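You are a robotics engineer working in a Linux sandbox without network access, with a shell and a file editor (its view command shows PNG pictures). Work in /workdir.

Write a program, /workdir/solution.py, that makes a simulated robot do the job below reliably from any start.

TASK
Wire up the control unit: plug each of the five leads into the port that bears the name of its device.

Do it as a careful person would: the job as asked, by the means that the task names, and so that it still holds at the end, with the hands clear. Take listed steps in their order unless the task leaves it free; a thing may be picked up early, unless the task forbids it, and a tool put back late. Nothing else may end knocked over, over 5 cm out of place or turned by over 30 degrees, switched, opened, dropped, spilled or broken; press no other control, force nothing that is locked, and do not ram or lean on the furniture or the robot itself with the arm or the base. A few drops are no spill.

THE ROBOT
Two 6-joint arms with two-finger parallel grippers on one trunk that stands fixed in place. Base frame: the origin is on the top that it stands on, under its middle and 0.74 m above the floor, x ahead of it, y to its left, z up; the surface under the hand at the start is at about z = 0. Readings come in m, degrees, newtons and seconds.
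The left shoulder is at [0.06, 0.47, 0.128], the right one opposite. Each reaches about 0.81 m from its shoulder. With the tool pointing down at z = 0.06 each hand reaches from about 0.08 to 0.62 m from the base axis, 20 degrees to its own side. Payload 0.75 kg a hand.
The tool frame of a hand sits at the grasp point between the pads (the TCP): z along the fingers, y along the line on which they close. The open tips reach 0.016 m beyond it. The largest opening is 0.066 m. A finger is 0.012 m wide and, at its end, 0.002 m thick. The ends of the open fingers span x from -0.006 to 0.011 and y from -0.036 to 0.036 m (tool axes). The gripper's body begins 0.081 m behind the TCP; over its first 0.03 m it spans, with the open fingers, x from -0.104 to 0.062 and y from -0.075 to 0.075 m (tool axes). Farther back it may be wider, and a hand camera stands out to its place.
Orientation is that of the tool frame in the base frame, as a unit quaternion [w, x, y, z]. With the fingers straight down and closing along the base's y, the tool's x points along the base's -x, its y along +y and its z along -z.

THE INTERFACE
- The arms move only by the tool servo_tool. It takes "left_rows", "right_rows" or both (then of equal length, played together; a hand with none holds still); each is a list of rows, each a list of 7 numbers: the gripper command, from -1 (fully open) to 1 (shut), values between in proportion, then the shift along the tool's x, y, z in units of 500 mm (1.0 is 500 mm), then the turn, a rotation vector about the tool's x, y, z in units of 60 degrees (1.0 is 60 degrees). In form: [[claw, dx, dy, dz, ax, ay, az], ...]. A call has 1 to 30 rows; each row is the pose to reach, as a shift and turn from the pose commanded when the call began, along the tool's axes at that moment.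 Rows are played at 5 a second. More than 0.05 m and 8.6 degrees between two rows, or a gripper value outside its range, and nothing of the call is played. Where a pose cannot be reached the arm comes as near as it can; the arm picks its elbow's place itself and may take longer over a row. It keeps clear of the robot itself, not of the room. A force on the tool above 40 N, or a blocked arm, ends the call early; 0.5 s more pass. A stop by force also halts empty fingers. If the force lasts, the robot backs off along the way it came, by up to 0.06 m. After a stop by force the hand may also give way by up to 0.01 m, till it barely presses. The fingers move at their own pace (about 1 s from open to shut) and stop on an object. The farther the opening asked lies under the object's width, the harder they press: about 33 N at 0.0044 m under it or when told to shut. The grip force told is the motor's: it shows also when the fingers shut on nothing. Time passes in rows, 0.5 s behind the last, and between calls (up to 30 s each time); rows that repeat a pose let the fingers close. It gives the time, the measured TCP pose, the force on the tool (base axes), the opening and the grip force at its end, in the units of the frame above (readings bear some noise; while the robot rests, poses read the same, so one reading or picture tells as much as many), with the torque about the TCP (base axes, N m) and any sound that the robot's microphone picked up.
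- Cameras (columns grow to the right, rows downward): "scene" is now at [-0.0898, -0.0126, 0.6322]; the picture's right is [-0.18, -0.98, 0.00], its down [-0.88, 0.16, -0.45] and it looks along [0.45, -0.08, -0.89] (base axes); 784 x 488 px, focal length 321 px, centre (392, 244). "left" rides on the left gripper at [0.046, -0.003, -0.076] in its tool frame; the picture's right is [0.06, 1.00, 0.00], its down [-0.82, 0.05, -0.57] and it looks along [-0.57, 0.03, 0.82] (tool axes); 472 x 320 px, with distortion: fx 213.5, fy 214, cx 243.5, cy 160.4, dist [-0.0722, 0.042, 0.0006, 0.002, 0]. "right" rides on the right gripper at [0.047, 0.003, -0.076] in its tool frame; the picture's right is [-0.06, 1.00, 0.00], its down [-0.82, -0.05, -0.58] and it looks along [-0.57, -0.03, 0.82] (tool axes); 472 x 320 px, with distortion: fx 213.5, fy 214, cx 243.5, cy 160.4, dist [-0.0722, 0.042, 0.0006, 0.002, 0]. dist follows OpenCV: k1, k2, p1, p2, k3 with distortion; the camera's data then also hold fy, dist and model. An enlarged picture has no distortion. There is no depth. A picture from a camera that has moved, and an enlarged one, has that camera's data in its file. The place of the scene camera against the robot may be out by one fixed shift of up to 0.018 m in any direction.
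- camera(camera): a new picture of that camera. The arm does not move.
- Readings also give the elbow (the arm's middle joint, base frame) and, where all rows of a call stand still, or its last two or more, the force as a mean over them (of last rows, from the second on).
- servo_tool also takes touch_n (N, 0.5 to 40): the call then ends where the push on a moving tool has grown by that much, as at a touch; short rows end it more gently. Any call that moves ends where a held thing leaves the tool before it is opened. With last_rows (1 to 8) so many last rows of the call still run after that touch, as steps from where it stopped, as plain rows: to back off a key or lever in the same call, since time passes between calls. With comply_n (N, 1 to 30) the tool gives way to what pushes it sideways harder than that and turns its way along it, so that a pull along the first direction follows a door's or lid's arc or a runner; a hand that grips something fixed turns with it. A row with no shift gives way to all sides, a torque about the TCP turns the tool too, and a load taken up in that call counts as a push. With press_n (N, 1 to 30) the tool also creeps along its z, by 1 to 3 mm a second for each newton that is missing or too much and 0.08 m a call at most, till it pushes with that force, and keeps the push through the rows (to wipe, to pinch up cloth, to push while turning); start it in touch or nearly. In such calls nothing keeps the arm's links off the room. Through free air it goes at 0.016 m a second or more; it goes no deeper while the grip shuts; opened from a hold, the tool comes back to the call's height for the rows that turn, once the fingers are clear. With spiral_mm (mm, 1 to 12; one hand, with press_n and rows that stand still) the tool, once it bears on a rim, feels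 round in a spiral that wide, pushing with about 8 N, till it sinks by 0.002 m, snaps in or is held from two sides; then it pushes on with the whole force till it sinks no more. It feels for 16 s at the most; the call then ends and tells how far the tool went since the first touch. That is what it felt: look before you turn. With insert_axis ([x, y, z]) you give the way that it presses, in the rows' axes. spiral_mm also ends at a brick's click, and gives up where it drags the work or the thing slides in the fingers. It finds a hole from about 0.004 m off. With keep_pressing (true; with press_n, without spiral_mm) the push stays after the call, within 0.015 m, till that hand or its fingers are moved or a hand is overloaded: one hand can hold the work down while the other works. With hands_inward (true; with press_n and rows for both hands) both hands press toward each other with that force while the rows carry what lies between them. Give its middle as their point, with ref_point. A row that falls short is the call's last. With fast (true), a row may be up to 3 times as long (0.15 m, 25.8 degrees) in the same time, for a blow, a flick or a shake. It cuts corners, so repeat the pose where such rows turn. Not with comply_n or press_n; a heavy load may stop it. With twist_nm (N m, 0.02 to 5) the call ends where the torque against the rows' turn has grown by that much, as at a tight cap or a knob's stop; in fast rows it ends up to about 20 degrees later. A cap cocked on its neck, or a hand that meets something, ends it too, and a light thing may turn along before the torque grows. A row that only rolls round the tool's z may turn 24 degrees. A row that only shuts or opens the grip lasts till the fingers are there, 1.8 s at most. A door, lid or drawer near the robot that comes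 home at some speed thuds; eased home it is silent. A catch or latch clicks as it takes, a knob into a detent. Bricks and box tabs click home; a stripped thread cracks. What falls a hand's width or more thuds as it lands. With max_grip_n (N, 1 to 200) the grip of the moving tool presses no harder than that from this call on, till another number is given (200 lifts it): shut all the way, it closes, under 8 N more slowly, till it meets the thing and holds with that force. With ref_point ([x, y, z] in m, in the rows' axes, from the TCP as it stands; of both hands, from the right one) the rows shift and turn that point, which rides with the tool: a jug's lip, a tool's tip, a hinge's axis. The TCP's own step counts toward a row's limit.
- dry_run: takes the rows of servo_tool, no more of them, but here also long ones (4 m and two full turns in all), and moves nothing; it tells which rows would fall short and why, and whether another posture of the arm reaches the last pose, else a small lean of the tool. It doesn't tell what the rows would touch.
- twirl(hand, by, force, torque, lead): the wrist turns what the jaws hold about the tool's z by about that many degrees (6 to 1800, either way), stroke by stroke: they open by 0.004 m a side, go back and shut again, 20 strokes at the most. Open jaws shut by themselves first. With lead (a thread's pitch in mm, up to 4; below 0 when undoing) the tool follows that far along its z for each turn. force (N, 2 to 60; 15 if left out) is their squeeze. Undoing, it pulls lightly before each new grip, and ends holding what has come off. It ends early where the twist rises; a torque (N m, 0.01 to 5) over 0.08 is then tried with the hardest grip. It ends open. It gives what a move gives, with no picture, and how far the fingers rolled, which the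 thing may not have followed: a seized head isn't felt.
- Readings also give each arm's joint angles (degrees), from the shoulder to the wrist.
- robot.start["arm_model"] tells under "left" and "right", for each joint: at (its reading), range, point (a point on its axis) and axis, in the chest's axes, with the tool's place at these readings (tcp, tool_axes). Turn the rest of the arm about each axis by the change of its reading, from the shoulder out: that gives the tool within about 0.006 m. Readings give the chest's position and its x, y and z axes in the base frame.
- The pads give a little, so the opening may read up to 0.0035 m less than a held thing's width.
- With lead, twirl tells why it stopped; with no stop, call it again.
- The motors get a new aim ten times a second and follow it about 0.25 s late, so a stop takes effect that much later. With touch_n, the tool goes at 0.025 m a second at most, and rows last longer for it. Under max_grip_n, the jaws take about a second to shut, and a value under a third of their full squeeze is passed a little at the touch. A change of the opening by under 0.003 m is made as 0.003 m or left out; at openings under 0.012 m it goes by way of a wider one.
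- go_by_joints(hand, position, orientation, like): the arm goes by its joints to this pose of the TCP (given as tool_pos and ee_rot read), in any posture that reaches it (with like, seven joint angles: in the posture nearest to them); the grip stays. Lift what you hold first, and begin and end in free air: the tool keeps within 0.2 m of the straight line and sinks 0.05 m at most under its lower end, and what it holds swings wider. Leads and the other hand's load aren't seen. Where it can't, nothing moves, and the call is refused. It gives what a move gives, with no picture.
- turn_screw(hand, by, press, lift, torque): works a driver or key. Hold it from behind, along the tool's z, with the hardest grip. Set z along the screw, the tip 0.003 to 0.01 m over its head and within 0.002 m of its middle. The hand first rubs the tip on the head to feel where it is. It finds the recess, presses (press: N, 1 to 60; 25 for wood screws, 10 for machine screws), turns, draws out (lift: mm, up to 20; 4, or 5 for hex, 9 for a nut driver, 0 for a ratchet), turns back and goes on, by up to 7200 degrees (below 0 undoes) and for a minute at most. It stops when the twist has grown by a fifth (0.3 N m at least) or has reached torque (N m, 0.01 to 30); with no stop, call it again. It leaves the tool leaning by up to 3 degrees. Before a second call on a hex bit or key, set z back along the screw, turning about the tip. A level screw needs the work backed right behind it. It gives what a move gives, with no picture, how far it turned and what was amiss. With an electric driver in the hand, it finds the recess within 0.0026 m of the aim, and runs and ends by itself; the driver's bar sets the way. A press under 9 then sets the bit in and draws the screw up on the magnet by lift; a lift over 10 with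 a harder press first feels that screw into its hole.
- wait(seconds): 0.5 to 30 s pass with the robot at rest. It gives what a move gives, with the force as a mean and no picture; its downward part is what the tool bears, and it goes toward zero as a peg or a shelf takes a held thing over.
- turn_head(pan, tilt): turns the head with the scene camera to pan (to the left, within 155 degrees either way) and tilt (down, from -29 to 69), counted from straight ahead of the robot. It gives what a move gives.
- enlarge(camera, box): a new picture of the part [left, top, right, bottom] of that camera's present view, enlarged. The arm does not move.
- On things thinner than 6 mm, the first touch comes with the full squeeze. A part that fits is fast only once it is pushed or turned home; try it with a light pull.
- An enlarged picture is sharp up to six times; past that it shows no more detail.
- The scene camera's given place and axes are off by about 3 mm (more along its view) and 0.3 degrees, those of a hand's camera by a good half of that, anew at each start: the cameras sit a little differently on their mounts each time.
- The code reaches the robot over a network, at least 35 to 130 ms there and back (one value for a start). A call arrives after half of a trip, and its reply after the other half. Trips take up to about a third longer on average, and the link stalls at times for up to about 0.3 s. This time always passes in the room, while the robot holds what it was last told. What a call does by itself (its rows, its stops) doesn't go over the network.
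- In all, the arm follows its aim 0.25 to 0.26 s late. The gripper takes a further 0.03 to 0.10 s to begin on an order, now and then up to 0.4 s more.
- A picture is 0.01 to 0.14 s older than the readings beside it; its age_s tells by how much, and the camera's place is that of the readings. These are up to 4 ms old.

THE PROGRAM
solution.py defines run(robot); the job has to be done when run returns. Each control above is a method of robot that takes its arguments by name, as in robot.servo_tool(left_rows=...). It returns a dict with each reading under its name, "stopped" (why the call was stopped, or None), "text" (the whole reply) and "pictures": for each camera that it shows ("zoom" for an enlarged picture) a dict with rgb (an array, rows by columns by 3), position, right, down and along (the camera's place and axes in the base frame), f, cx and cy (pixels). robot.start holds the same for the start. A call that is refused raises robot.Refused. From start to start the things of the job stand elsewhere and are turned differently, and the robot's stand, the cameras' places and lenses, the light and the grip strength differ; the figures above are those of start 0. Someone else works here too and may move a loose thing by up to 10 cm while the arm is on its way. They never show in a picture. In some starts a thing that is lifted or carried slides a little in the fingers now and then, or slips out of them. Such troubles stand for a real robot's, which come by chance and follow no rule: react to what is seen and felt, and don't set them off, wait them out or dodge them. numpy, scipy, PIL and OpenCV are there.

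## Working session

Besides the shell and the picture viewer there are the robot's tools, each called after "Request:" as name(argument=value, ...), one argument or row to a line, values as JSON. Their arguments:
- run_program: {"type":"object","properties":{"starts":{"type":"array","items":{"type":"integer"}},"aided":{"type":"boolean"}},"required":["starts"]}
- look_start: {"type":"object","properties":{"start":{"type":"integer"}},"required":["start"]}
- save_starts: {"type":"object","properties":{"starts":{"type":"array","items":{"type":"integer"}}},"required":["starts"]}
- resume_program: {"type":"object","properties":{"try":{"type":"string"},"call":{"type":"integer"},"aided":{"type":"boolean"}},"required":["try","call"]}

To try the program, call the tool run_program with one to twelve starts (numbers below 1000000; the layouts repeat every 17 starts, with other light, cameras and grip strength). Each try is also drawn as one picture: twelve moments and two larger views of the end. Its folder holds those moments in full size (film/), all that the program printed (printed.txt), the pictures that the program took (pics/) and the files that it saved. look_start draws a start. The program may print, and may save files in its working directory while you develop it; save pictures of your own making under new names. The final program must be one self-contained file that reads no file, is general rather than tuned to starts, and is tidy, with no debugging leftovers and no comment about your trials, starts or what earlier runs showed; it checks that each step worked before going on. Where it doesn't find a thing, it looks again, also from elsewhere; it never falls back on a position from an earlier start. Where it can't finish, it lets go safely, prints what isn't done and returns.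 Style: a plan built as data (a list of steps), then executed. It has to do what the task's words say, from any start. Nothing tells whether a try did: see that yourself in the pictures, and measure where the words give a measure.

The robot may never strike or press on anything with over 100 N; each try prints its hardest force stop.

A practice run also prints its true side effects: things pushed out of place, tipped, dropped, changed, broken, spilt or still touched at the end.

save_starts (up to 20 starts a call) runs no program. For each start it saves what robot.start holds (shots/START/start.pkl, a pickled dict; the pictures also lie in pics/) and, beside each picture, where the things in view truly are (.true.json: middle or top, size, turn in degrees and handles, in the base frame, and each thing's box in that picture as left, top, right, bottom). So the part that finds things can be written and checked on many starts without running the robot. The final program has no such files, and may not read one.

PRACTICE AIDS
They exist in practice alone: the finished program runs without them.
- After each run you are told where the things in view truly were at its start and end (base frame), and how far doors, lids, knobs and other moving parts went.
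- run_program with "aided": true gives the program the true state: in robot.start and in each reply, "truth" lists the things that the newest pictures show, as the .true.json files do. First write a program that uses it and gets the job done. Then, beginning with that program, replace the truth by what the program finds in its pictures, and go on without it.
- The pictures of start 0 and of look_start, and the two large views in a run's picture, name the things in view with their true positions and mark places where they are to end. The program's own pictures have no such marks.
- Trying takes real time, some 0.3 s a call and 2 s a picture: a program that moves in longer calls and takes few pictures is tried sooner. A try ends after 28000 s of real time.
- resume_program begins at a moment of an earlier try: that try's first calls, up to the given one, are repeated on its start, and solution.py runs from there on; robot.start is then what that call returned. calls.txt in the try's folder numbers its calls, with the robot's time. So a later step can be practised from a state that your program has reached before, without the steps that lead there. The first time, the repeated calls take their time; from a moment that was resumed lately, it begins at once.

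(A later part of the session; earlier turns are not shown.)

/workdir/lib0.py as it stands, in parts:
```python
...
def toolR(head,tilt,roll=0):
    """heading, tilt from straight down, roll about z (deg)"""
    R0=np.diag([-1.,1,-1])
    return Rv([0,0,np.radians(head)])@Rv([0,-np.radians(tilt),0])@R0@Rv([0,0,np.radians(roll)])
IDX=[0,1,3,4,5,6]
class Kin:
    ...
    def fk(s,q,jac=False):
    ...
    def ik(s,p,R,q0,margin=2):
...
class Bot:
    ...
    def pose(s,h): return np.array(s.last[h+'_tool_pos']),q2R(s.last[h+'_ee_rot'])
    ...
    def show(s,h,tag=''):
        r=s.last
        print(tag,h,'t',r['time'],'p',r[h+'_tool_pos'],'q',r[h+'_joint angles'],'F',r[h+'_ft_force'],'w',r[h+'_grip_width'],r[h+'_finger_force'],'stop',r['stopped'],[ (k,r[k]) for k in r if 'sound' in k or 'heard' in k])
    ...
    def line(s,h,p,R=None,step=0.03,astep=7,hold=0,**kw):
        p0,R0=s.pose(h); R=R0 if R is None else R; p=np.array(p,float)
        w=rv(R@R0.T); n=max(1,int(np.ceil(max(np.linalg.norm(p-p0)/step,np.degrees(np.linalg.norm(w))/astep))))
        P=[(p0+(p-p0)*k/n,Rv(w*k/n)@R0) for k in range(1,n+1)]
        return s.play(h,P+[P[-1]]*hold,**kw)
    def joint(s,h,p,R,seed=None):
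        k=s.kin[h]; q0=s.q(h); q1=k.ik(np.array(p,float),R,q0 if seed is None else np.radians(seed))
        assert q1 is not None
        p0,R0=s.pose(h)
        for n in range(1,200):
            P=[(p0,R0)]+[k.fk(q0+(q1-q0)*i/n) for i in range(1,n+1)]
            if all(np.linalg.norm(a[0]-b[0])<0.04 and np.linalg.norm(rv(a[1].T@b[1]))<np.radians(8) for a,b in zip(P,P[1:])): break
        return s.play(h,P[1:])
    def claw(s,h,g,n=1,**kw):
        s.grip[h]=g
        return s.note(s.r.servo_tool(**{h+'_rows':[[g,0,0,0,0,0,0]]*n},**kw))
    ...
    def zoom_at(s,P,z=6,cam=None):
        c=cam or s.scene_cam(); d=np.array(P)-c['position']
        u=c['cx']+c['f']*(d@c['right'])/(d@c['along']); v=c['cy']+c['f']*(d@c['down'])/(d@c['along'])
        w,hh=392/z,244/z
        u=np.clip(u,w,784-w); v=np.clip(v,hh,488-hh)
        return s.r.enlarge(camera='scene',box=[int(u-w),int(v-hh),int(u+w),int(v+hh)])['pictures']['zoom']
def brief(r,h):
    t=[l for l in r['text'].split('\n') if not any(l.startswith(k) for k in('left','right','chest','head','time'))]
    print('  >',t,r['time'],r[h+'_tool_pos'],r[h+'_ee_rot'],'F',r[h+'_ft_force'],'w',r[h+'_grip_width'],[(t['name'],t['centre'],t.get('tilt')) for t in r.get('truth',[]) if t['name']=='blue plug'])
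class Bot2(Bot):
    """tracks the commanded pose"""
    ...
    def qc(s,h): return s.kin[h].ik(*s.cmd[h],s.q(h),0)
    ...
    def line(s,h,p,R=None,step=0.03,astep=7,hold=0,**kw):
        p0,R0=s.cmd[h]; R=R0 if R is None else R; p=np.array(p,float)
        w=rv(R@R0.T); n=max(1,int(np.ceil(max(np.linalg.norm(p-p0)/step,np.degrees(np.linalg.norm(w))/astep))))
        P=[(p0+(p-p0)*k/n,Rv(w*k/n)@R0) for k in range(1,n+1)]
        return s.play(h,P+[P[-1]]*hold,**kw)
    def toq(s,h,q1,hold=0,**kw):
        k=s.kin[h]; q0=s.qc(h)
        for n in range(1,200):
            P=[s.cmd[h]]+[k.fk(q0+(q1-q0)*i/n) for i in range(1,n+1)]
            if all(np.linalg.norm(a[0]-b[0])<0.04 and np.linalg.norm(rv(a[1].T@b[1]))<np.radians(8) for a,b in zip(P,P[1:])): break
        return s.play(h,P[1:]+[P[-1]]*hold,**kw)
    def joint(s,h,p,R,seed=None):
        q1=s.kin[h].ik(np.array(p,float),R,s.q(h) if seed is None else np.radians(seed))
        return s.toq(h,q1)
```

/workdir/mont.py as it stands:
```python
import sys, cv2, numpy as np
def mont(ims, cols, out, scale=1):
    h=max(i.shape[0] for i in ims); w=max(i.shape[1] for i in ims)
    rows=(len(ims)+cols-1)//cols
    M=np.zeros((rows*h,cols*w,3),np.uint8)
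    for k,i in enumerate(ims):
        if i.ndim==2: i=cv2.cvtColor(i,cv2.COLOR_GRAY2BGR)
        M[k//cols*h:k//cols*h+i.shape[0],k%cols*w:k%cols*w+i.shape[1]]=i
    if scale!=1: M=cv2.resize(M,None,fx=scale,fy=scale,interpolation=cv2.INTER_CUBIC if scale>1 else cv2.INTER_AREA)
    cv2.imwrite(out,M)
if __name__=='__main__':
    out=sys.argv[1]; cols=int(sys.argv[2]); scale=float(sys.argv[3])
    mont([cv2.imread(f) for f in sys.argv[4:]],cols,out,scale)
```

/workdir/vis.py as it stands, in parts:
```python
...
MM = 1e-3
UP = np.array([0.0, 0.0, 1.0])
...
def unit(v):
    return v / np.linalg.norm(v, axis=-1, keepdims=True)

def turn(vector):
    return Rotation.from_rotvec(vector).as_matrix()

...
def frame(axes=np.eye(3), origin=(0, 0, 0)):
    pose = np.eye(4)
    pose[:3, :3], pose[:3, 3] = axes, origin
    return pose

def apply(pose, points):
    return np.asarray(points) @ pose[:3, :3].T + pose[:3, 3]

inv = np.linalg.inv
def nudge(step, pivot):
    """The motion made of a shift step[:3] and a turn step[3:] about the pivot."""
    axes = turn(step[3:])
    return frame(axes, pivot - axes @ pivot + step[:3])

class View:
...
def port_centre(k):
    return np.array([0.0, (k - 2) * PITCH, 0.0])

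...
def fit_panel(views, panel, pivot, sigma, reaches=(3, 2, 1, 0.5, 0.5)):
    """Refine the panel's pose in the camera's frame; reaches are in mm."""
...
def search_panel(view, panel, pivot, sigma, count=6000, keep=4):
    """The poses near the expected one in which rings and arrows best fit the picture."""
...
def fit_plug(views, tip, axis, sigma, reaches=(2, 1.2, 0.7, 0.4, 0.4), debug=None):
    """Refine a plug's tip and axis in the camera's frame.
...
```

View /workdir/view/a.png

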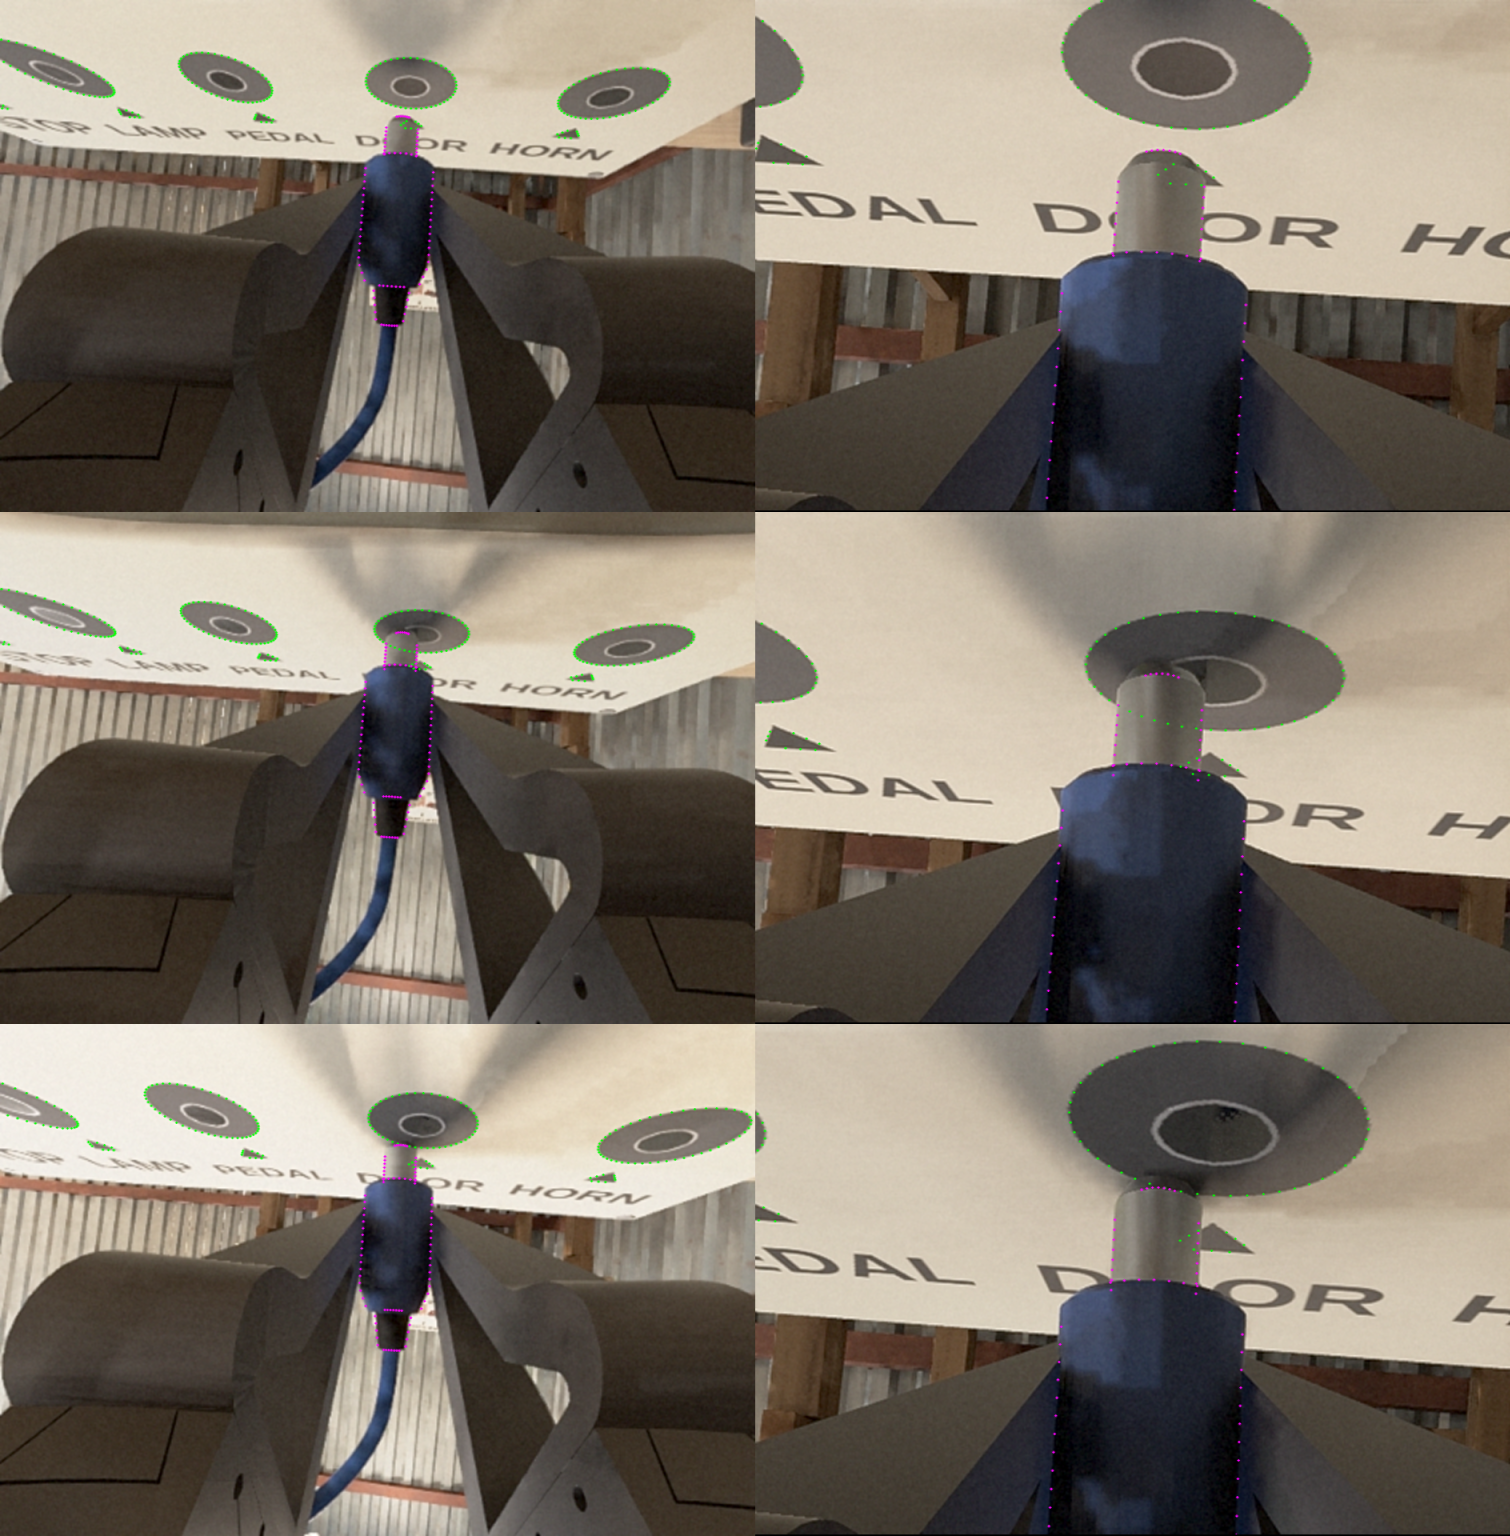

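```bash
cd /workdir; cat > exp.py <<'E'
SIG=np.r_[[0.008]*3,[0.05]*3]; PIV=np.array([0,-0.005,0.088])
class Eye:
    def __init__(s,b,h,U,k):
        s.b,s.h,s.U,s.k=b,h,U,k; s.D=np.eye(4); s.tip=None; s.first=True
    def look(s,plug=False,zoom=False,tag=''):
        b,h=s.b,s.h
        r=b.r.enlarge(camera=h,box=[30,0,442,279]); vs=[View(r['pictures']['zoom'])]
        if zoom: vs.append(View(b.r.enlarge(camera=h,box=[186,45,304,125])['pictures']['zoom']))
        vw=vs[0]; P0=inv(s.D@vw.pose)@s.U
        if s.first:
            P0,q=max([fit_panel([vw],P,PIV,SIG) for P in search_panel(vw,P0,PIV,SIG)],key=lambda r:r[1].sum()); s.first=False
        P,q=fit_panel(vs,P0,PIV,SIG); s.D=s.U@inv(P)@inv(vw.pose); s.cam=s.U@inv(P)
        if s.tip is None: s.tip,s.ax=np.array([0.0036,-0.0379,0.0946]),unit(np.array([0.066,-0.9947,0.0788]))
        t,a,g=fit_plug(vs,s.tip,s.ax,np.array([.005,.005,.003,.1,.1]))
        if plug: s.tip,s.ax=t,a
        s.err=apply(inv(P),s.tip)-port_centre(s.k); s.dirn=inv(P)[:3,:3]@s.ax
        tr=[(x['centre'],x['tilt']) for x in r['truth'] if x['name']=='blue plug']
        print(tag,'tip',(s.err*1000).round(2),'dir',np.degrees(s.dirn[:2]).round(1),'incam',(t*1000).round(1),np.degrees(a[[0,2]]).round(1),'q',q[s.k].round(2),'F',b.last[h+'_ft_force'],'cmd-p',((b.cmd[h][0]-b.pose(h)[0])*1000).round(1),tr,[l for l in b.last['text'].split('\n') if not l.startswith(('left','right','chest','head','time'))])
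    def move(s,goal,level=True,**kw):
        """command change that takes the tip to goal (port frame)"""
        b,h=s.b,s.h
        tipw=apply(s.cam,s.tip); a=s.cam[:3,:3]@s.ax
        M=nudge(np.r_[s.U[:3,:3]@(goal-s.err),np.cross(a,-UP)*level],tipw)
        C=inv(s.D)@M@s.D@frame(b.pose(h)[1],b.pose(h)[0])
        k=b.kin[h]; q0=k.ik(*b.pose(h),b.q(h),0); q1=k.ik(C[:3,3],C[:3,:3],q0,0)
        return b.toq(h,b.qc(h)+q1-q0,**kw)
def run(robot):
    b=Bot2(robot); h='left'
    b.line('right',[0.3,-0.3,0.25])
    yaw=18; th=38; C=np.array([0.256,0.104,0.0095]); d=np.array([np.cos(np.radians(yaw)),np.sin(np.radians(yaw)),0])
    R=toolR(yaw,th,180); G=C-0.002*d+[0,0,0.0056]
    b.grip[h]=-0.2
    b.joint(h,G+[0,0,0.10],R,seed=[81,26,109,-54,61,-54])
    b.line(h,G+[0,0,0.02],R)
    b.line(h,G+[0,0,-0.007],R,step=0.01);b.show(h)
    b.claw(h,1)
    b.line(h,G+[0,0,0.12],R); b.show(h)
    port=np.array([0.4263,0.0808,0.048])
    R2=toolR(5,90-th,0)
    b.joint(h,port+[-0.05,0,0.10],R2,seed=[59,24,98,-56,47,95]); b.show(h)
    b.line(h,port+[-0.005,0,0.05],R2)
    U=frame(turn([0,0,np.radians(12.2)]),[0.438,0.026,0.05]); e=Eye(b,h,U,3)
    e.look(True,True)
    for z in(12,8,5,3,3):
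        e.move(np.array([0,0,z*MM]),level=z>5); e.look(z==12,z==12,'z%d'%z)
    for i in range(14):
        p,R=b.cmd[h]; b.line(h,p-[0,0,0.003]); e.look(False,i%3==2,'down%d'%i)
    pickle.dump(b.log,open('log.pkl','wb'))
E
cat lib0.py vis.py exp.py > solution.py
```

```text
(no output)
```

Request:
run_program(
  starts=[0],
  aided=true,
)

```text
start 0: the program ran to its end; ended at 35 s after 53 calls; force stops 0; side effects: wire door plug is still touched; wire door lead is still touched; picture: runs/008_start0/film.png
truly, at the start (base frame, m): grey lead middle [0.231, -0.268, 0.003]; grey plug middle [0.302, -0.026, 0.009], turned 107.0 degrees; yellow lead middle [0.255, -0.252, 0.004]; yellow plug middle [0.302, -0.094, 0.01], turned 107.0 degrees; white lead middle [0.317, -0.214, 0.004]; white plug middle [0.382, -0.156, 0.01], turned 98.0 degrees; blue lead middle [0.201, 0.181, 0.004]; blue plug middle [0.256, 0.104, 0.01], turned 108.0 degrees; orange lead middle [0.143, 0.211, 0.003]; orange plug middle [0.273, 0.045, 0.009], turned 101.0 degrees; spare stop button middle [0.524, -0.293, 0.05], slid to 0.0 (shut 0.0, open 0.008); spare pedal middle [0.381, 0.392, 0.036], turned to -0.0 degrees (shut 0.0, open 11.0)
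truly, at the end (base frame, m): grey lead middle [0.231, -0.268, 0.003]; grey plug middle [0.302, -0.026, 0.009], turned 107.0 degrees; yellow lead middle [0.255, -0.252, 0.004]; yellow plug middle [0.302, -0.094, 0.01], turned 107.0 degrees; white lead middle [0.317, -0.214, 0.004]; white plug middle [0.382, -0.156, 0.01], turned 98.0 degrees; blue lead middle [0.356, 0.116, 0.06]; blue plug middle [0.434, 0.082, 0.073], turned -108.0 degrees; orange lead middle [0.143, 0.211, 0.003]; orange plug middle [0.273, 0.045, 0.009], turned 101.0 degrees; spare stop button middle [0.524, -0.293, 0.05], slid to 0.0 (shut 0.0, open 0.008); spare pedal middle [0.381, 0.392, 0.036], turned to -0.0 degrees (shut 0.0, open 11.0)
truly, parts that move: spare stop button slides from 0 (shut) to 8 (open) mm: 0 at the start, 0 to 0 on the way, 0 at the end; spare pedal turns from 0 (shut) to 11 (open) degrees: -0 at the start, -0 to -0 on the way, -0 at the end
.25 3.1 ] dir [ 0.1 -0.6] incam [  3.6 -38.5  95.1] [3.7 1.5] q 0.74 F [0.2, -0.8, 0.7] cmd-p [ 1.7  1.2 -5.3] [([0.428, 0.082, 0.081], 3)] []
down0 tip [0.46 0.01 0.05] dir [ 0.1 -0.6] incam [  3.5 -38.7  93.7] [3.7 0.6] q 0.82 F [0.2, -0.6, 1.7] cmd-p [ 1.3  1.4 -5.1] [([0.429, 0.082, 0.078], 2)] []
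down1 tip [ 0.77 -0.46 -1.94] dir [ 0.3 -0.5] incam [  3.5 -38.4  95.7] [3.6 1.7] q 0.74 F [-1.5, -1.0, 3.9] cmd-p [ 1.   1.8 -6.1] [([0.429, 0.082, 0.076], 2)] []
down2 tip [ 0.78 -0.53 -2.01] dir [ 0.4 -0.5] incam [  3.6 -38.3  97.9] [3.7 8.1] q 0.74 F [-3.6, 2.0, 7.5] cmd-p [ 1.2  1.9 -9. ] [([0.429, 0.081, 0.076], 2)] []
down3 tip [ 0.81 -0.56 -2.02] dir [ 0.6 -0.4] incam [  3.6 -38.4  95.8] [3.6 1.9] q 0.75 F [-5.4, 3.3, 9.1] cmd-p [  1.2   2.  -12. ] [([0.429, 0.081, 0.076], 2)] []
down4 tip [ 1.11 -0.65 -2.07] dir [ 0.9 -0.4] incam [  3.7 -38.3  95.5] [3.9 1.1] q 0.75 F [-6.8, 5.6, 13.2] cmd-p [  1.    2.  -14.9] [([0.429, 0.081, 0.076], 3)] []
down5 tip [ 2.02 -0.85 -2.31] dir [ 1.2 -0.3] incam [  3.9 -38.4  96.1] [4.3 3.6] q 0.81 F [-7.8, 6.2, 15.4] cmd-p [  0.4   2.4 -17.7] [([0.43, 0.081, 0.076], 4)] []
down6 tip [ 3.3  -1.02 -2.74] dir [ 1.6 -0.5] incam [  3.8 -38.3  94.5] [ 4.  -0.6] q 0.86 F [-7.6, 6.6, 16.5] cmd-p [ -0.9   2.  -20.1] [([0.431, 0.081, 0.076], 8)] []
down7 tip [ 4.59 -1.22 -3.18] dir [ 1.8 -0.4] incam [  3.8 -38.   93.2] [ 4.1 -3.7] q 0.77 F [-9.9, 7.9, 18.5] cmd-p [ -2.1   2.  -22.9] [([0.432, 0.082, 0.076], 11)] []
down8 tip [ 5.79 -1.16 -6.82] dir [ 1.8 -0.5] incam [  4.1 -38.7  93.8] [4.6 2.1] q 0.82 F [-8.7, 7.3, 19.3] cmd-p [ -3.2   1.5 -22. ] [([0.434, 0.082, 0.073], 15)] []
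down9 tip [ 5.85 -1.19 -6.86] dir [ 1.9 -0.5] incam [  4.  -37.8  91.2] [ 4.5 -5.7] q 0.79 F [-10.3, 11.5, 20.9] cmd-p [ -3.2   1.5 -25. ] [([0.434, 0.082, 0.073], 15)] []
down10 tip [ 6.06 -1.23 -6.96] dir [ 2.2 -0.5] incam [  4.  -38.1  92.3] [ 4.6 -3.3] q 0.84 F [-10.3, 9.4, 22.8] cmd-p [ -3.3   1.5 -27.8] [([0.434, 0.082, 0.073], 15)] []
down11 tip [ 6.33 -1.29 -7.14] dir [ 2.3 -0.5] incam [  4.4 -38.6  94.6] [5.3 4.4] q 0.81 F [-12.4, 12.0, 23.7] cmd-p [ -3.5   1.6 -30.6] [([0.434, 0.082, 0.073], 16)] []
down12 tip [  7.77  -1.6  -10.35] dir [ 2.5 -0.6] incam [  4.2 -37.6  91.5] [ 5.  -1.3] q 0.75 F [-9.9, 11.6, 23.1] cmd-p [ -5.    1.6 -30.5] [([0.434, 0.082, 0.073], 16)] []
down13 tip [  9.23  -1.92 -14.34] dir [ 2.3 -1.2] incam [  1.1 -37.6  99.3] [-0.7 11.2] q 0.75 F [-6.7, 8.0, 21.5] cmd-p [ -6.3   1.4 -29.4] [([0.434, 0.082, 0.073], 16)] []
```

```bash
cd /workdir; cat runs/008_start0/printed.txt | head -14
```

```text
 left t 9.3 p [0.2543, 0.1004, 0.0149] q [79.4, 26.7, 0.0, 104.5, -43.8, 62.5, -56.4] F [-1.3, 0.4, 5.0] w 0.0403 0.8 stop None []
 left t 12.0 p [0.252, 0.1042, 0.1281] q [79.5, 15.4, 0.0, 97.5, -38.8, 77.4, -70.5] F [0.1, -1.1, -2.1] w 0.0167 32.9 stop None []
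 left t 17.1 p [0.3744, 0.084, 0.1491] q [68.4, 19.2, 0.0, 94.1, -57.1, 63.3, 99.3] F [-1.0, 2.3, 0.0] w 0.0163 33.2 stop None []
 tip [-4.27  3.45 15.09] dir [ 0.6 -1. ] incam [  3.6 -38.6  95.7] [3.9 4.1] q 0.96 F [-2.8, 3.3, 0.5] cmd-p [ 3.3 -3.3  0. ] [([0.423, 0.085, 0.093], 2)] []
z12 tip [-0.22 -2.38 12.29] dir [ 0.3 -0.3] incam [  3.5 -38.6  95.8] [3.8 4.3] q 0.93 F [-1.7, 5.1, 0.1] cmd-p [ 2.9 -0.6 -0.8] [([0.428, 0.079, 0.09], 2)] []
z8 tip [ 0.89 -2.01 11.29] dir [ 0.3 -0.5] incam [  3.6 -38.4  95.3] [3.8 1.2] q 0.91 F [-1.3, 2.1, 1.1] cmd-p [ 2.2  1.  -3.9] [([0.429, 0.08, 0.089], 2)] []
z5 tip [ 0.   -0.45  6.3 ] dir [ 0.1 -0.6] incam [  3.6 -38.5  95.3] [3.8 1.6] q 0.82 F [0.4, 0.8, 0.5] cmd-p [ 1.9  1.6 -5.1] [([0.428, 0.082, 0.084], 3)] []
z3 tip [0.24 0.26 3.09] dir [ 0.1 -0.6] incam [  3.6 -38.6  95.2] [3.7 1.7] q 0.74 F [0.0, 0.2, 1.1] cmd-p [ 1.9  1.5 -5.2] [([0.428, 0.082, 0.081], 3)] []
z3 tip [0.25 0.25 3.1 ] dir [ 0.1 -0.6] incam [  3.6 -38.5  95.1] [3.7 1.5] q 0.74 F [0.2, -0.8, 0.7] cmd-p [ 1.7  1.2 -5.3] [([0.428, 0.082, 0.081], 3)] []
down0 tip [0.46 0.01 0.05] dir [ 0.1 -0.6] incam [  3.5 -38.7  93.7] [3.7 0.6] q 0.82 F [0.2, -0.6, 1.7] cmd-p [ 1.3  1.4 -5.1] [([0.429, 0.082, 0.078], 2)] []
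down1 tip [ 0.77 -0.46 -1.94] dir [ 0.3 -0.5] incam [  3.5 -38.4  95.7] [3.6 1.7] q 0.74 F [-1.5, -1.0, 3.9] cmd-p [ 1.   1.8 -6.1] [([0.429, 0.082, 0.076], 2)] []
down2 tip [ 0.78 -0.53 -2.01] dir [ 0.4 -0.5] incam [  3.6 -38.3  97.9] [3.7 8.1] q 0.74 F [-3.6, 2.0, 7.5] cmd-p [ 1.2  1.9 -9. ] [([0.429, 0.081, 0.076], 2)] []
down3 tip [ 0.81 -0.56 -2.02] dir [ 0.6 -0.4] incam [  3.6 -38.4  95.8] [3.6 1.9] q 0.75 F [-5.4, 3.3, 9.1] cmd-p [  1.2   2.  -12. ] [([0.429, 0.081, 0.076], 2)] []
down4 tip [ 1.11 -0.65 -2.07] dir [ 0.9 -0.4] incam [  3.7 -38.3  95.5] [3.9 1.1] q 0.75 F [-6.8, 5.6, 13.2] cmd-p [  1.    2.  -14.9] [([0.429, 0.081, 0.076], 3)] []
```

```bash
cd /workdir; python3 - <<'E'
from dev import *
from mont import mont
fs=sorted(glob.glob('runs/008_start0/pics/*zoom.png'))
z=[f for f in fs if json.load(open(f.replace('.png','.json')))['f']>600]
ims=[cv2.imread(f) for f in z[1:]+fs[-1:]]
mont([(255*(i/255.)**0.75).astype(np.uint8) for i in ims],3,'view/a.png')
E
```

```text
(no output)
```

View /workdir/view/a.png

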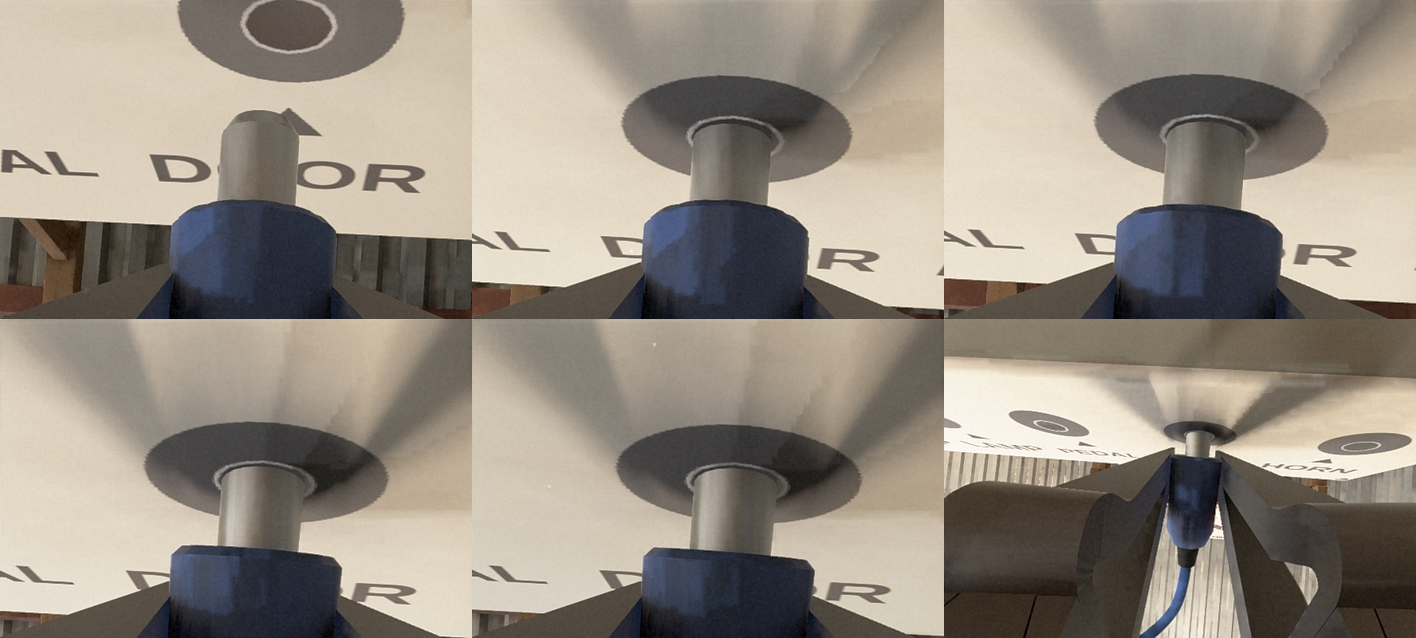

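```bash
cd /workdir; cat > t5.py <<'E'
from dev import *
np.set_printoptions(precision=2)
d=pickle.load(open('shots/0/start.pkl','rb')); k=Kin(d,'left')
L=pickle.load(open('runs/008_start0/log.pkl','rb'))
E=[];T=[]
for _,r in L[-17:]:
    q=np.radians(r['left_joint angles'])[IDX]; qc=k.ik(*r['cmd'],q,0); p,R,J,_=k.fk(q,True)
    W=np.r_[r['left_ft_force'],r['left_wrist_torque']]; tau=-J.T@W
    print(np.degrees(q),'e',np.degrees(qc-q),'tau',tau,'W',W); E.append(qc-q);T.append(tau)
E=np.array(E);T=np.array(T)
for i in range(6): print(i,np.polyfit(E[3:,i],T[3:,i],1), 1/np.polyfit(T[3:,i],E[3:,i],1)[0])
print(J)
E
python3 t5.py
```

```text
[ 62.6  28.3  91.3 -60.4  55.8 101.8] e [-0.17  0.54  0.28 -0.66 -0.19  0.15] tau [ 0.55  0.16 -0.06  0.04 -0.29 -0.01] W [0.4  0.8  0.5  0.07 0.03 0.1 ]
[ 62.6  28.5  91.6 -60.8  55.6 102.5] e [-0.19  0.56  0.32 -0.59 -0.28  0.03] tau [ 0.17  0.53  0.27  0.09 -0.17 -0.04] W [0.   0.2  1.1  0.03 0.01 0.1 ]
[ 62.6  28.5  91.6 -60.8  55.6 102.5] e [-0.15  0.6   0.28 -0.58 -0.25  0.04] tau [-0.09  0.33  0.38  0.06  0.02 -0.03] W [ 0.2  -0.8   0.7   0.05  0.04  0.12]
[ 62.6  28.9  91.6 -61.   55.4 102.9] e [-0.15  0.49  0.42 -0.65 -0.26  0.11] tau [-0.06  0.83  0.64  0.2  -0.04 -0.  ] W [ 0.2  -0.6   1.7   0.06  0.04  0.08]
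[ 62.6  29.2  91.7 -61.4  55.2 103.3] e [-0.15  0.49  0.46 -0.52 -0.27  0.18] tau [-0.86  1.94  1.21  0.3  -0.03 -0.01] W [-1.5  -1.    3.9   0.06  0.04  0.09]
[ 62.7  29.2  91.9 -61.8  55.2 103.5] e [-0.25  0.79  0.4  -0.4  -0.48  0.46] tau [-0.6   3.5   1.22  0.42 -0.76  0.07] W [-3.6   2.    7.5   0.14  0.12  0.07]
[ 62.7  29.2  91.9 -62.   55.2 103.6] e [-0.25  1.1   0.53 -0.47 -0.68  0.83] tau [-0.84  4.23  1.17  0.38 -1.03  0.07] W [-5.4   3.3   9.1   0.13  0.15  0.06]
[ 62.7  29.2  92.  -62.4  55.2 103.7] e [-0.25  1.41  0.55 -0.34 -0.88  1.2 ] tau [-0.56  6.17  1.66  0.64 -1.62  0.1 ] W [-6.8   5.6  13.2   0.15  0.21  0.05]
[ 62.8  29.4  92.1 -63.   55.2 104.1] e [-0.35  1.52  0.57 -0.02 -1.07  1.27] tau [-0.74  7.12  1.95  0.86 -1.91  0.22] W [-7.8   6.2  15.4   0.29  0.2   0.04]
[ 62.7  29.5  92.1 -63.5  55.2 104.6] e [-0.25  1.74  0.68  0.2  -1.27  1.25] tau [-0.39  7.71  2.25  0.97 -2.13  0.14] W [-7.6   6.6  16.5   0.28  0.17  0.15]
[ 62.6  29.7  92.1 -63.9  55.1 104.7] e [-0.15  1.86  0.79  0.32 -1.36  1.62] tau [-0.86  8.59  2.21  1.02 -2.44  0.22] W [-9.9   7.9  18.5   0.34  0.15  0.09]
[ 62.5  30.1  92.2 -64.3  54.7 105.4] e [-0.05  1.78  0.79  0.44 -1.14  1.39] tau [-0.64  9.08  2.78  1.25 -2.33  0.2 ] W [-8.7   7.3  19.3   0.29  0.13  0.06]
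[ 62.5  30.1  92.3 -64.4  54.7 105.5] e [-0.05  2.1   0.79  0.26 -1.33  1.76] tau [ 0.21  9.59  1.93  1.18 -3.17  0.31] W [-10.3   11.5   20.9    0.36   0.16  -0.02]
[ 62.5  30.1  92.4 -64.8  54.7 105.8] e [-0.05  2.43  0.77  0.38 -1.51  1.93] tau [-0.44 10.68  3.06  1.48 -2.98  0.25] W [-10.3    9.4   22.8    0.38   0.11   0.1 ]
[ 62.6  30.1  92.5 -65.1  54.6 106. ] e [-0.15  2.77  0.76  0.4  -1.59  2.2 ] tau [-0.35 10.96  2.42  1.36 -3.49  0.3 ] W [-12.4   12.    23.7    0.42   0.06   0.06]
[ 62.4  30.6  92.5 -65.6  54.4 106.6] e [ 0.05  2.6   0.84  0.62 -1.57  2.07] tau [ 0.49 10.79  2.69  1.53 -3.41  0.24] W [-9.9  11.6  23.1   0.34  0.01  0.05]
[ 62.2  31.1  92.5 -65.9  54.  107.9] e [ 0.25  2.44  0.91  0.63 -1.34  1.24] tau [ 0.39 10.27  3.54  1.73 -2.63  0.19] W [-6.7   8.   21.5   0.25  0.03  0.02]
0 [125.93  -0.09] 236.6303182381348
1 [253.18  -0.18] 263.78482770734956
2 [254.3   -0.88] 307.45032299998655
3 [61.78  0.89] 64.92080803037516
4 [140.91   0.59] 146.2557193525635
5 [ 8.4  -0.02] 9.465191590112877
[[-0.39 -0.03 -0.13 -0.1   0.02 -0.  ]
 [-0.37  0.05  0.25  0.04  0.19  0.  ]
 [-0.   -0.52 -0.31 -0.12  0.05 -0.  ]
 [ 0.    0.88  0.88 -0.39  0.6  -0.8 ]
 [ 0.    0.47  0.47  0.74 -0.26 -0.07]
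 [-1.    0.   -0.    0.55  0.76  0.6 ]]
```

```bash
cd /workdir; python3 - <<'E'
s=open('exp.py').read()
i=s.index("    for i in range(14):")
s=s[:i]+'''    KP=np.array([250,260,260,62,145,9.5]); k=b.kin[h]
    p,R=b.cmd[h]; b.line(h,p-[0,0,0.003]); e.look(False,False,'down')
    free=b.qc(h)-k.ik(*b.pose(h),b.q(h),0); print(np.degrees(free)); F=4; z=e.err[2]
    for i in range(16):
        tipw=apply(e.cam,e.tip); a=e.cam[:3,:3]@e.ax
        M=nudge(np.r_[U[:3,:3]@(-e.err*[1,1,0]),np.cross(a,-UP)*0],tipw)
        C=inv(e.D)@M@e.D@frame(b.pose(h)[1],b.pose(h)[0])
        q1=k.ik(C[:3,3],C[:3,:3],b.q(h),0); p,R,J,_=k.fk(q1,True)
        f=inv(e.D)[:3,:3]@(-F*UP); W=np.r_[f,np.cross(apply(inv(e.D),tipw)-p,f)]
        b.toq(h,q1+free+J.T@W/KP); e.look(False,i%3==2,'F%d'%F)
        if z-e.err[2]<0.0012: F+=3
        z=e.err[2]
        if F>34: break
    b.toq(h,k.ik(*b.pose(h),b.q(h),0)+free); e.look(False,True,'relax')
    b.toq(h,q1-J.T@W/KP*5/F); e.look(False,True,'pull')
    b.toq(h,q1+free); e.look(False,False,'relax')
    brief(b.claw(h,-0.05),h)
    robot.enlarge(camera=h,box=[186,45,304,125])
    p,R=b.pose(h)
    brief(b.line(h,p-0.06*R[:,2],R,step=0.015),h)
    robot.camera(camera=h)
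    b.zoom_at(p,2)
    brief(b.line(h,p-0.1*R[:,2]+[-0.05,0.0,0.0],R),h)
    b.zoom_at(p,2)
    brief(b.line(h,p-0.1*R[:,2]+[-0.05,0.2,0.1],R),h)
    b.zoom_at(p,2)
    pickle.dump(b.log,open('log.pkl','wb'))
'''
open('exp.py','w').write(s)
E
cat lib0.py vis.py exp.py > solution.py
```

```text
(no output)
```

Request:
run_program(
  starts=[0],
  aided=true,
)

```text
start 0: the program ran to its end; ended at 48 s after 77 calls; force stops 0; side effects: none; picture: runs/009_start0/film.png
truly, at the start (base frame, m): grey lead middle [0.231, -0.268, 0.003]; grey plug middle [0.302, -0.026, 0.009], turned 107.0 degrees; yellow lead middle [0.255, -0.252, 0.004]; yellow plug middle [0.302, -0.094, 0.01], turned 107.0 degrees; white lead middle [0.317, -0.214, 0.004]; white plug middle [0.382, -0.156, 0.01], turned 98.0 degrees; blue lead middle [0.201, 0.181, 0.004]; blue plug middle [0.256, 0.104, 0.01], turned 108.0 degrees; orange lead middle [0.143, 0.211, 0.003]; orange plug middle [0.273, 0.045, 0.009], turned 101.0 degrees; spare stop button middle [0.524, -0.293, 0.05], slid to 0.0 (shut 0.0, open 0.008); spare pedal middle [0.381, 0.392, 0.036], turned to -0.0 degrees (shut 0.0, open 11.0)
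truly, at the end (base frame, m): grey lead middle [0.231, -0.268, 0.003]; grey plug middle [0.302, -0.026, 0.009], turned 107.0 degrees; yellow lead middle [0.255, -0.252, 0.004]; yellow plug middle [0.302, -0.094, 0.01], turned 107.0 degrees; white lead middle [0.317, -0.214, 0.004]; white plug middle [0.382, -0.156, 0.01], turned 98.0 degrees; blue lead middle [0.34, 0.108, 0.051]; blue plug middle [0.427, 0.081, 0.067], turned -107.0 degrees; orange lead middle [0.143, 0.211, 0.003]; orange plug middle [0.273, 0.045, 0.009], turned 101.0 degrees; spare pedal middle [0.381, 0.392, 0.036], turned to -0.0 degrees (shut 0.0, open 11.0); spare stop button middle [0.524, -0.293, 0.05], slid to 0.0 (shut 0.0, open 0.008)
truly, parts that move: spare stop button slides from 0 (shut) to 8 (open) mm: 0 at the start, 0 to 0 on the way, 0 at the end; spare pedal turns from 0 (shut) to 11 (open) degrees: -0 at the start, -0 to -0 on the way, -0 at the end
m [  3.1 -38.1  93.4] [ 2.6 -0.4] q 0.61 F [-0.3, 1.0, 17.3] cmd-p [ -6.1   6.6 -26.6] [([0.428, 0.081, 0.066], 2)] []
F16 tip [  0.2   -0.22 -11.98] dir [0.6 0.5] incam [  3.1 -38.1  93.4] [ 2.5 -0.3] q 0.63 F [-0.9, 1.8, 19.8] cmd-p [ -7.6   8.2 -31.4] [([0.428, 0.081, 0.066], 2)] []
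F19 tip [  0.17  -0.3  -12.02] dir [0.8 0.4] incam [  3.2 -38.1  93.2] [ 2.7 -0.6] q 0.61 F [-0.5, -1.7, 25.3] cmd-p [ -9.    9.8 -36.3] [([0.428, 0.081, 0.066], 2)] []
F22 tip [  0.17  -0.3  -12.03] dir [0.8 0.4] incam [  3.2 -38.1  93.6] [ 2.8 -0.1] q 0.61 F [1.5, -1.0, 25.4] cmd-p [-10.4  11.6 -41. ] [([0.428, 0.081, 0.066], 2)] []
F25 tip [ -0.28  -0.15 -12.69] dir [0.7 0.1] incam [  3.1 -37.7  94.4] [2.4 1.8] q 0.63 F [0.6, -1.0, 27.2] cmd-p [-11.2  12.9 -45. ] [([0.427, 0.081, 0.066], 0)] []
F28 tip [ -0.33  -0.23 -12.76] dir [0.9 0. ] incam [  3.  -37.5  94.6] [2.4 2. ] q 0.63 F [2.8, -3.7, 30.8] cmd-p [-12.8  15.  -50.3] [([0.427, 0.081, 0.066], 0)] []
F31 tip [ -0.4   -0.21 -13.39] dir [0.8 0. ] incam [  3.8 -37.7  89.2] [ 3.5 -0.1] q 0.65 F [1.3, -3.6, 31.5] cmd-p [-14.5  17.  -54.3] [([0.427, 0.081, 0.066], 0)] []
F34 tip [ -0.59  -0.19 -15.28] dir [ 0.5 -0. ] incam [  2.7 -37.   94. ] [2.  2.6] q 0.56 F [2.4, -2.6, 33.3] cmd-p [-15.5  19.  -57.7] [([0.427, 0.081, 0.066], 0)] []
F34 tip [ -0.65  -0.22 -15.28] dir [0.6 0. ] incam [  2.7 -37.2  94.2] [1.8 1.8] q 0.54 F [2.5, -2.7, 35.1] cmd-p [-15.6  19.1 -59.5] [([0.427, 0.081, 0.066], 0)] []
relax tip [ -0.57  -0.21 -15.28] dir [ 0.7 -0. ] incam [  2.8 -36.8  94.1] [2.1 3.5] q 0.56 F [-3.2, 2.4, 6.3] cmd-p [-0.1  0.1 -5.4] [([0.427, 0.081, 0.066], 0)] []
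pull tip [ -0.57  -0.21 -15.28] dir [0.7 0. ] incam [  2.7 -36.8  94. ] [2.1 3.3] q 0.56 F [-3.3, 2.2, 0.9] cmd-p [ 2.7 -1.5  7.6] [([0.427, 0.081, 0.066], 0)] []
relax tip [ -0.6   -0.23 -15.27] dir [0.7 0.1] incam [  2.6 -37.6  94.6] [1.5 0.7] q 0.56 F [-3.3, 4.3, 5.4] cmd-p [ 0.3  0.5 -5.4] [([0.427, 0.081, 0.066], 0)] []
  > [] 42.5 [0.4234, 0.0796, 0.0673] [0.441, -0.027, 0.896, 0.037] F [-1.7, 0.9, 3.4] w 0.0338 [('blue plug', [0.427, 0.081, 0.066], 0)]
  > [] 44.3 [0.3896, 0.0868, 0.091] [0.437, -0.043, 0.897, 0.055] F [6.4, -3.3, -4.7] w 0.0342 [('blue plug', [0.426, 0.08, 0.066], 3)]
  > [] 45.6 [0.3324, 0.0936, 0.1181] [0.442, -0.068, 0.892, 0.068] F [14.1, -0.6, -5.8] w 0.0338 [('blue plug', [0.426, 0.081, 0.066], 3)]
  > [] 47.8 [0.2923, 0.2679, 0.2278] [0.442, -0.029, 0.896, 0.032] F [0.3, -3.4, 0.6] w 0.0346 [('blue plug', [0.427, 0.081, 0.067], 2)]
```

```bash
cd /workdir; cat runs/009_start0/printed.txt | sed -n 9,22p
```

```text
z3 tip [1.04 0.31 2.35] dir [ 0.5 -0.1] incam [  3.  -38.2  94.3] [2.4 1.8] q 0.75 F [-0.5, -0.3, 0.7] cmd-p [-0.7 -0.1 -4.5] [([0.429, 0.082, 0.081], 2)] []
down tip [0.69 0.58 0.07] dir [ 0.5 -0.2] incam [  3.  -38.3  92.7] [ 2.3 -0.4] q 0.75 F [0.4, 0.3, 1.9] cmd-p [-0.3 -0.2 -5.3] [([0.428, 0.082, 0.078], 2)] []
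[ 0.0685  0.5834  0.1843 -0.4711 -0.2088 -0.065 ]
F4 tip [-0.02  0.19 -2.53] dir [ 0.6 -0.1] incam [  3.  -37.9  97.8] [2.4 8.6] q 0.75 F [-0.1, 1.2, 5.0] cmd-p [-1.7  1.5 -9.3] [([0.428, 0.082, 0.076], 2)] []
F4 tip [ 0.02  0.06 -2.72] dir [0.6 0. ] incam [  3.1 -37.8  98.3] [2.6 9.3] q 0.74 F [0.0, 1.0, 7.1] cmd-p [ -2.    1.7 -11.8] [([0.428, 0.082, 0.076], 2)] []
F7 tip [ 0.24 -0.17 -6.06] dir [ 0.3 -0. ] incam [  3.2 -38.   97.2] [2.7 7.7] q 0.81 F [1.6, -2.0, 6.4] cmd-p [ -3.6   3.2 -13.6] [([0.428, 0.081, 0.072], 2)] []
F7 tip [ 0.21 -0.24 -7.13] dir [0.4 0.1] incam [  3.  -38.3  92.6] [ 2.4 -0.1] q 0.7 F [0.6, 0.6, 9.9] cmd-p [ -3.7   3.3 -15.9] [([0.428, 0.081, 0.071], 2)] []
F10 tip [ 0.27 -0.25 -8.8 ] dir [0.5 0.4] incam [  3.1 -38.3  92.2] [ 2.5 -0.7] q 0.63 F [0.1, -1.4, 11.9] cmd-p [ -4.8   5.2 -20.3] [([0.428, 0.081, 0.069], 2)] []
F10 tip [  0.18  -0.18 -11.41] dir [0.3 0.5] incam [  3.  -38.1  93.4] [ 2.4 -0.4] q 0.63 F [1.3, -1.1, 12.4] cmd-p [ -4.7   4.8 -19.1] [([0.428, 0.081, 0.067], 2)] ['heard: snap']
F10 tip [  0.14  -0.24 -11.94] dir [0.4 0.5] incam [  3.1 -38.1  93.6] [ 2.5 -0.2] q 0.61 F [-1.7, 0.1, 15.4] cmd-p [ -4.9   5.1 -21.3] [([0.428, 0.081, 0.066], 2)] []
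F13 tip [  0.16  -0.24 -11.96] dir [0.6 0.5] incam [  3.1 -38.1  93.4] [ 2.6 -0.4] q 0.61 F [-0.3, 1.0, 17.3] cmd-p [ -6.1   6.6 -26.6] [([0.428, 0.081, 0.066], 2)] []
F16 tip [  0.2   -0.22 -11.98] dir [0.6 0.5] incam [  3.1 -38.1  93.4] [ 2.5 -0.3] q 0.63 F [-0.9, 1.8, 19.8] cmd-p [ -7.6   8.2 -31.4] [([0.428, 0.081, 0.066], 2)] []
F19 tip [  0.17  -0.3  -12.02] dir [0.8 0.4] incam [  3.2 -38.1  93.2] [ 2.7 -0.6] q 0.61 F [-0.5, -1.7, 25.3] cmd-p [ -9.    9.8 -36.3] [([0.428, 0.081, 0.066], 2)] []
F22 tip [  0.17  -0.3  -12.03] dir [0.8 0.4] incam [  3.2 -38.1  93.6] [ 2.8 -0.1] q 0.61 F [1.5, -1.0, 25.4] cmd-p [-10.4  11.6 -41. ] [([0.428, 0.081, 0.066], 2)] []
```

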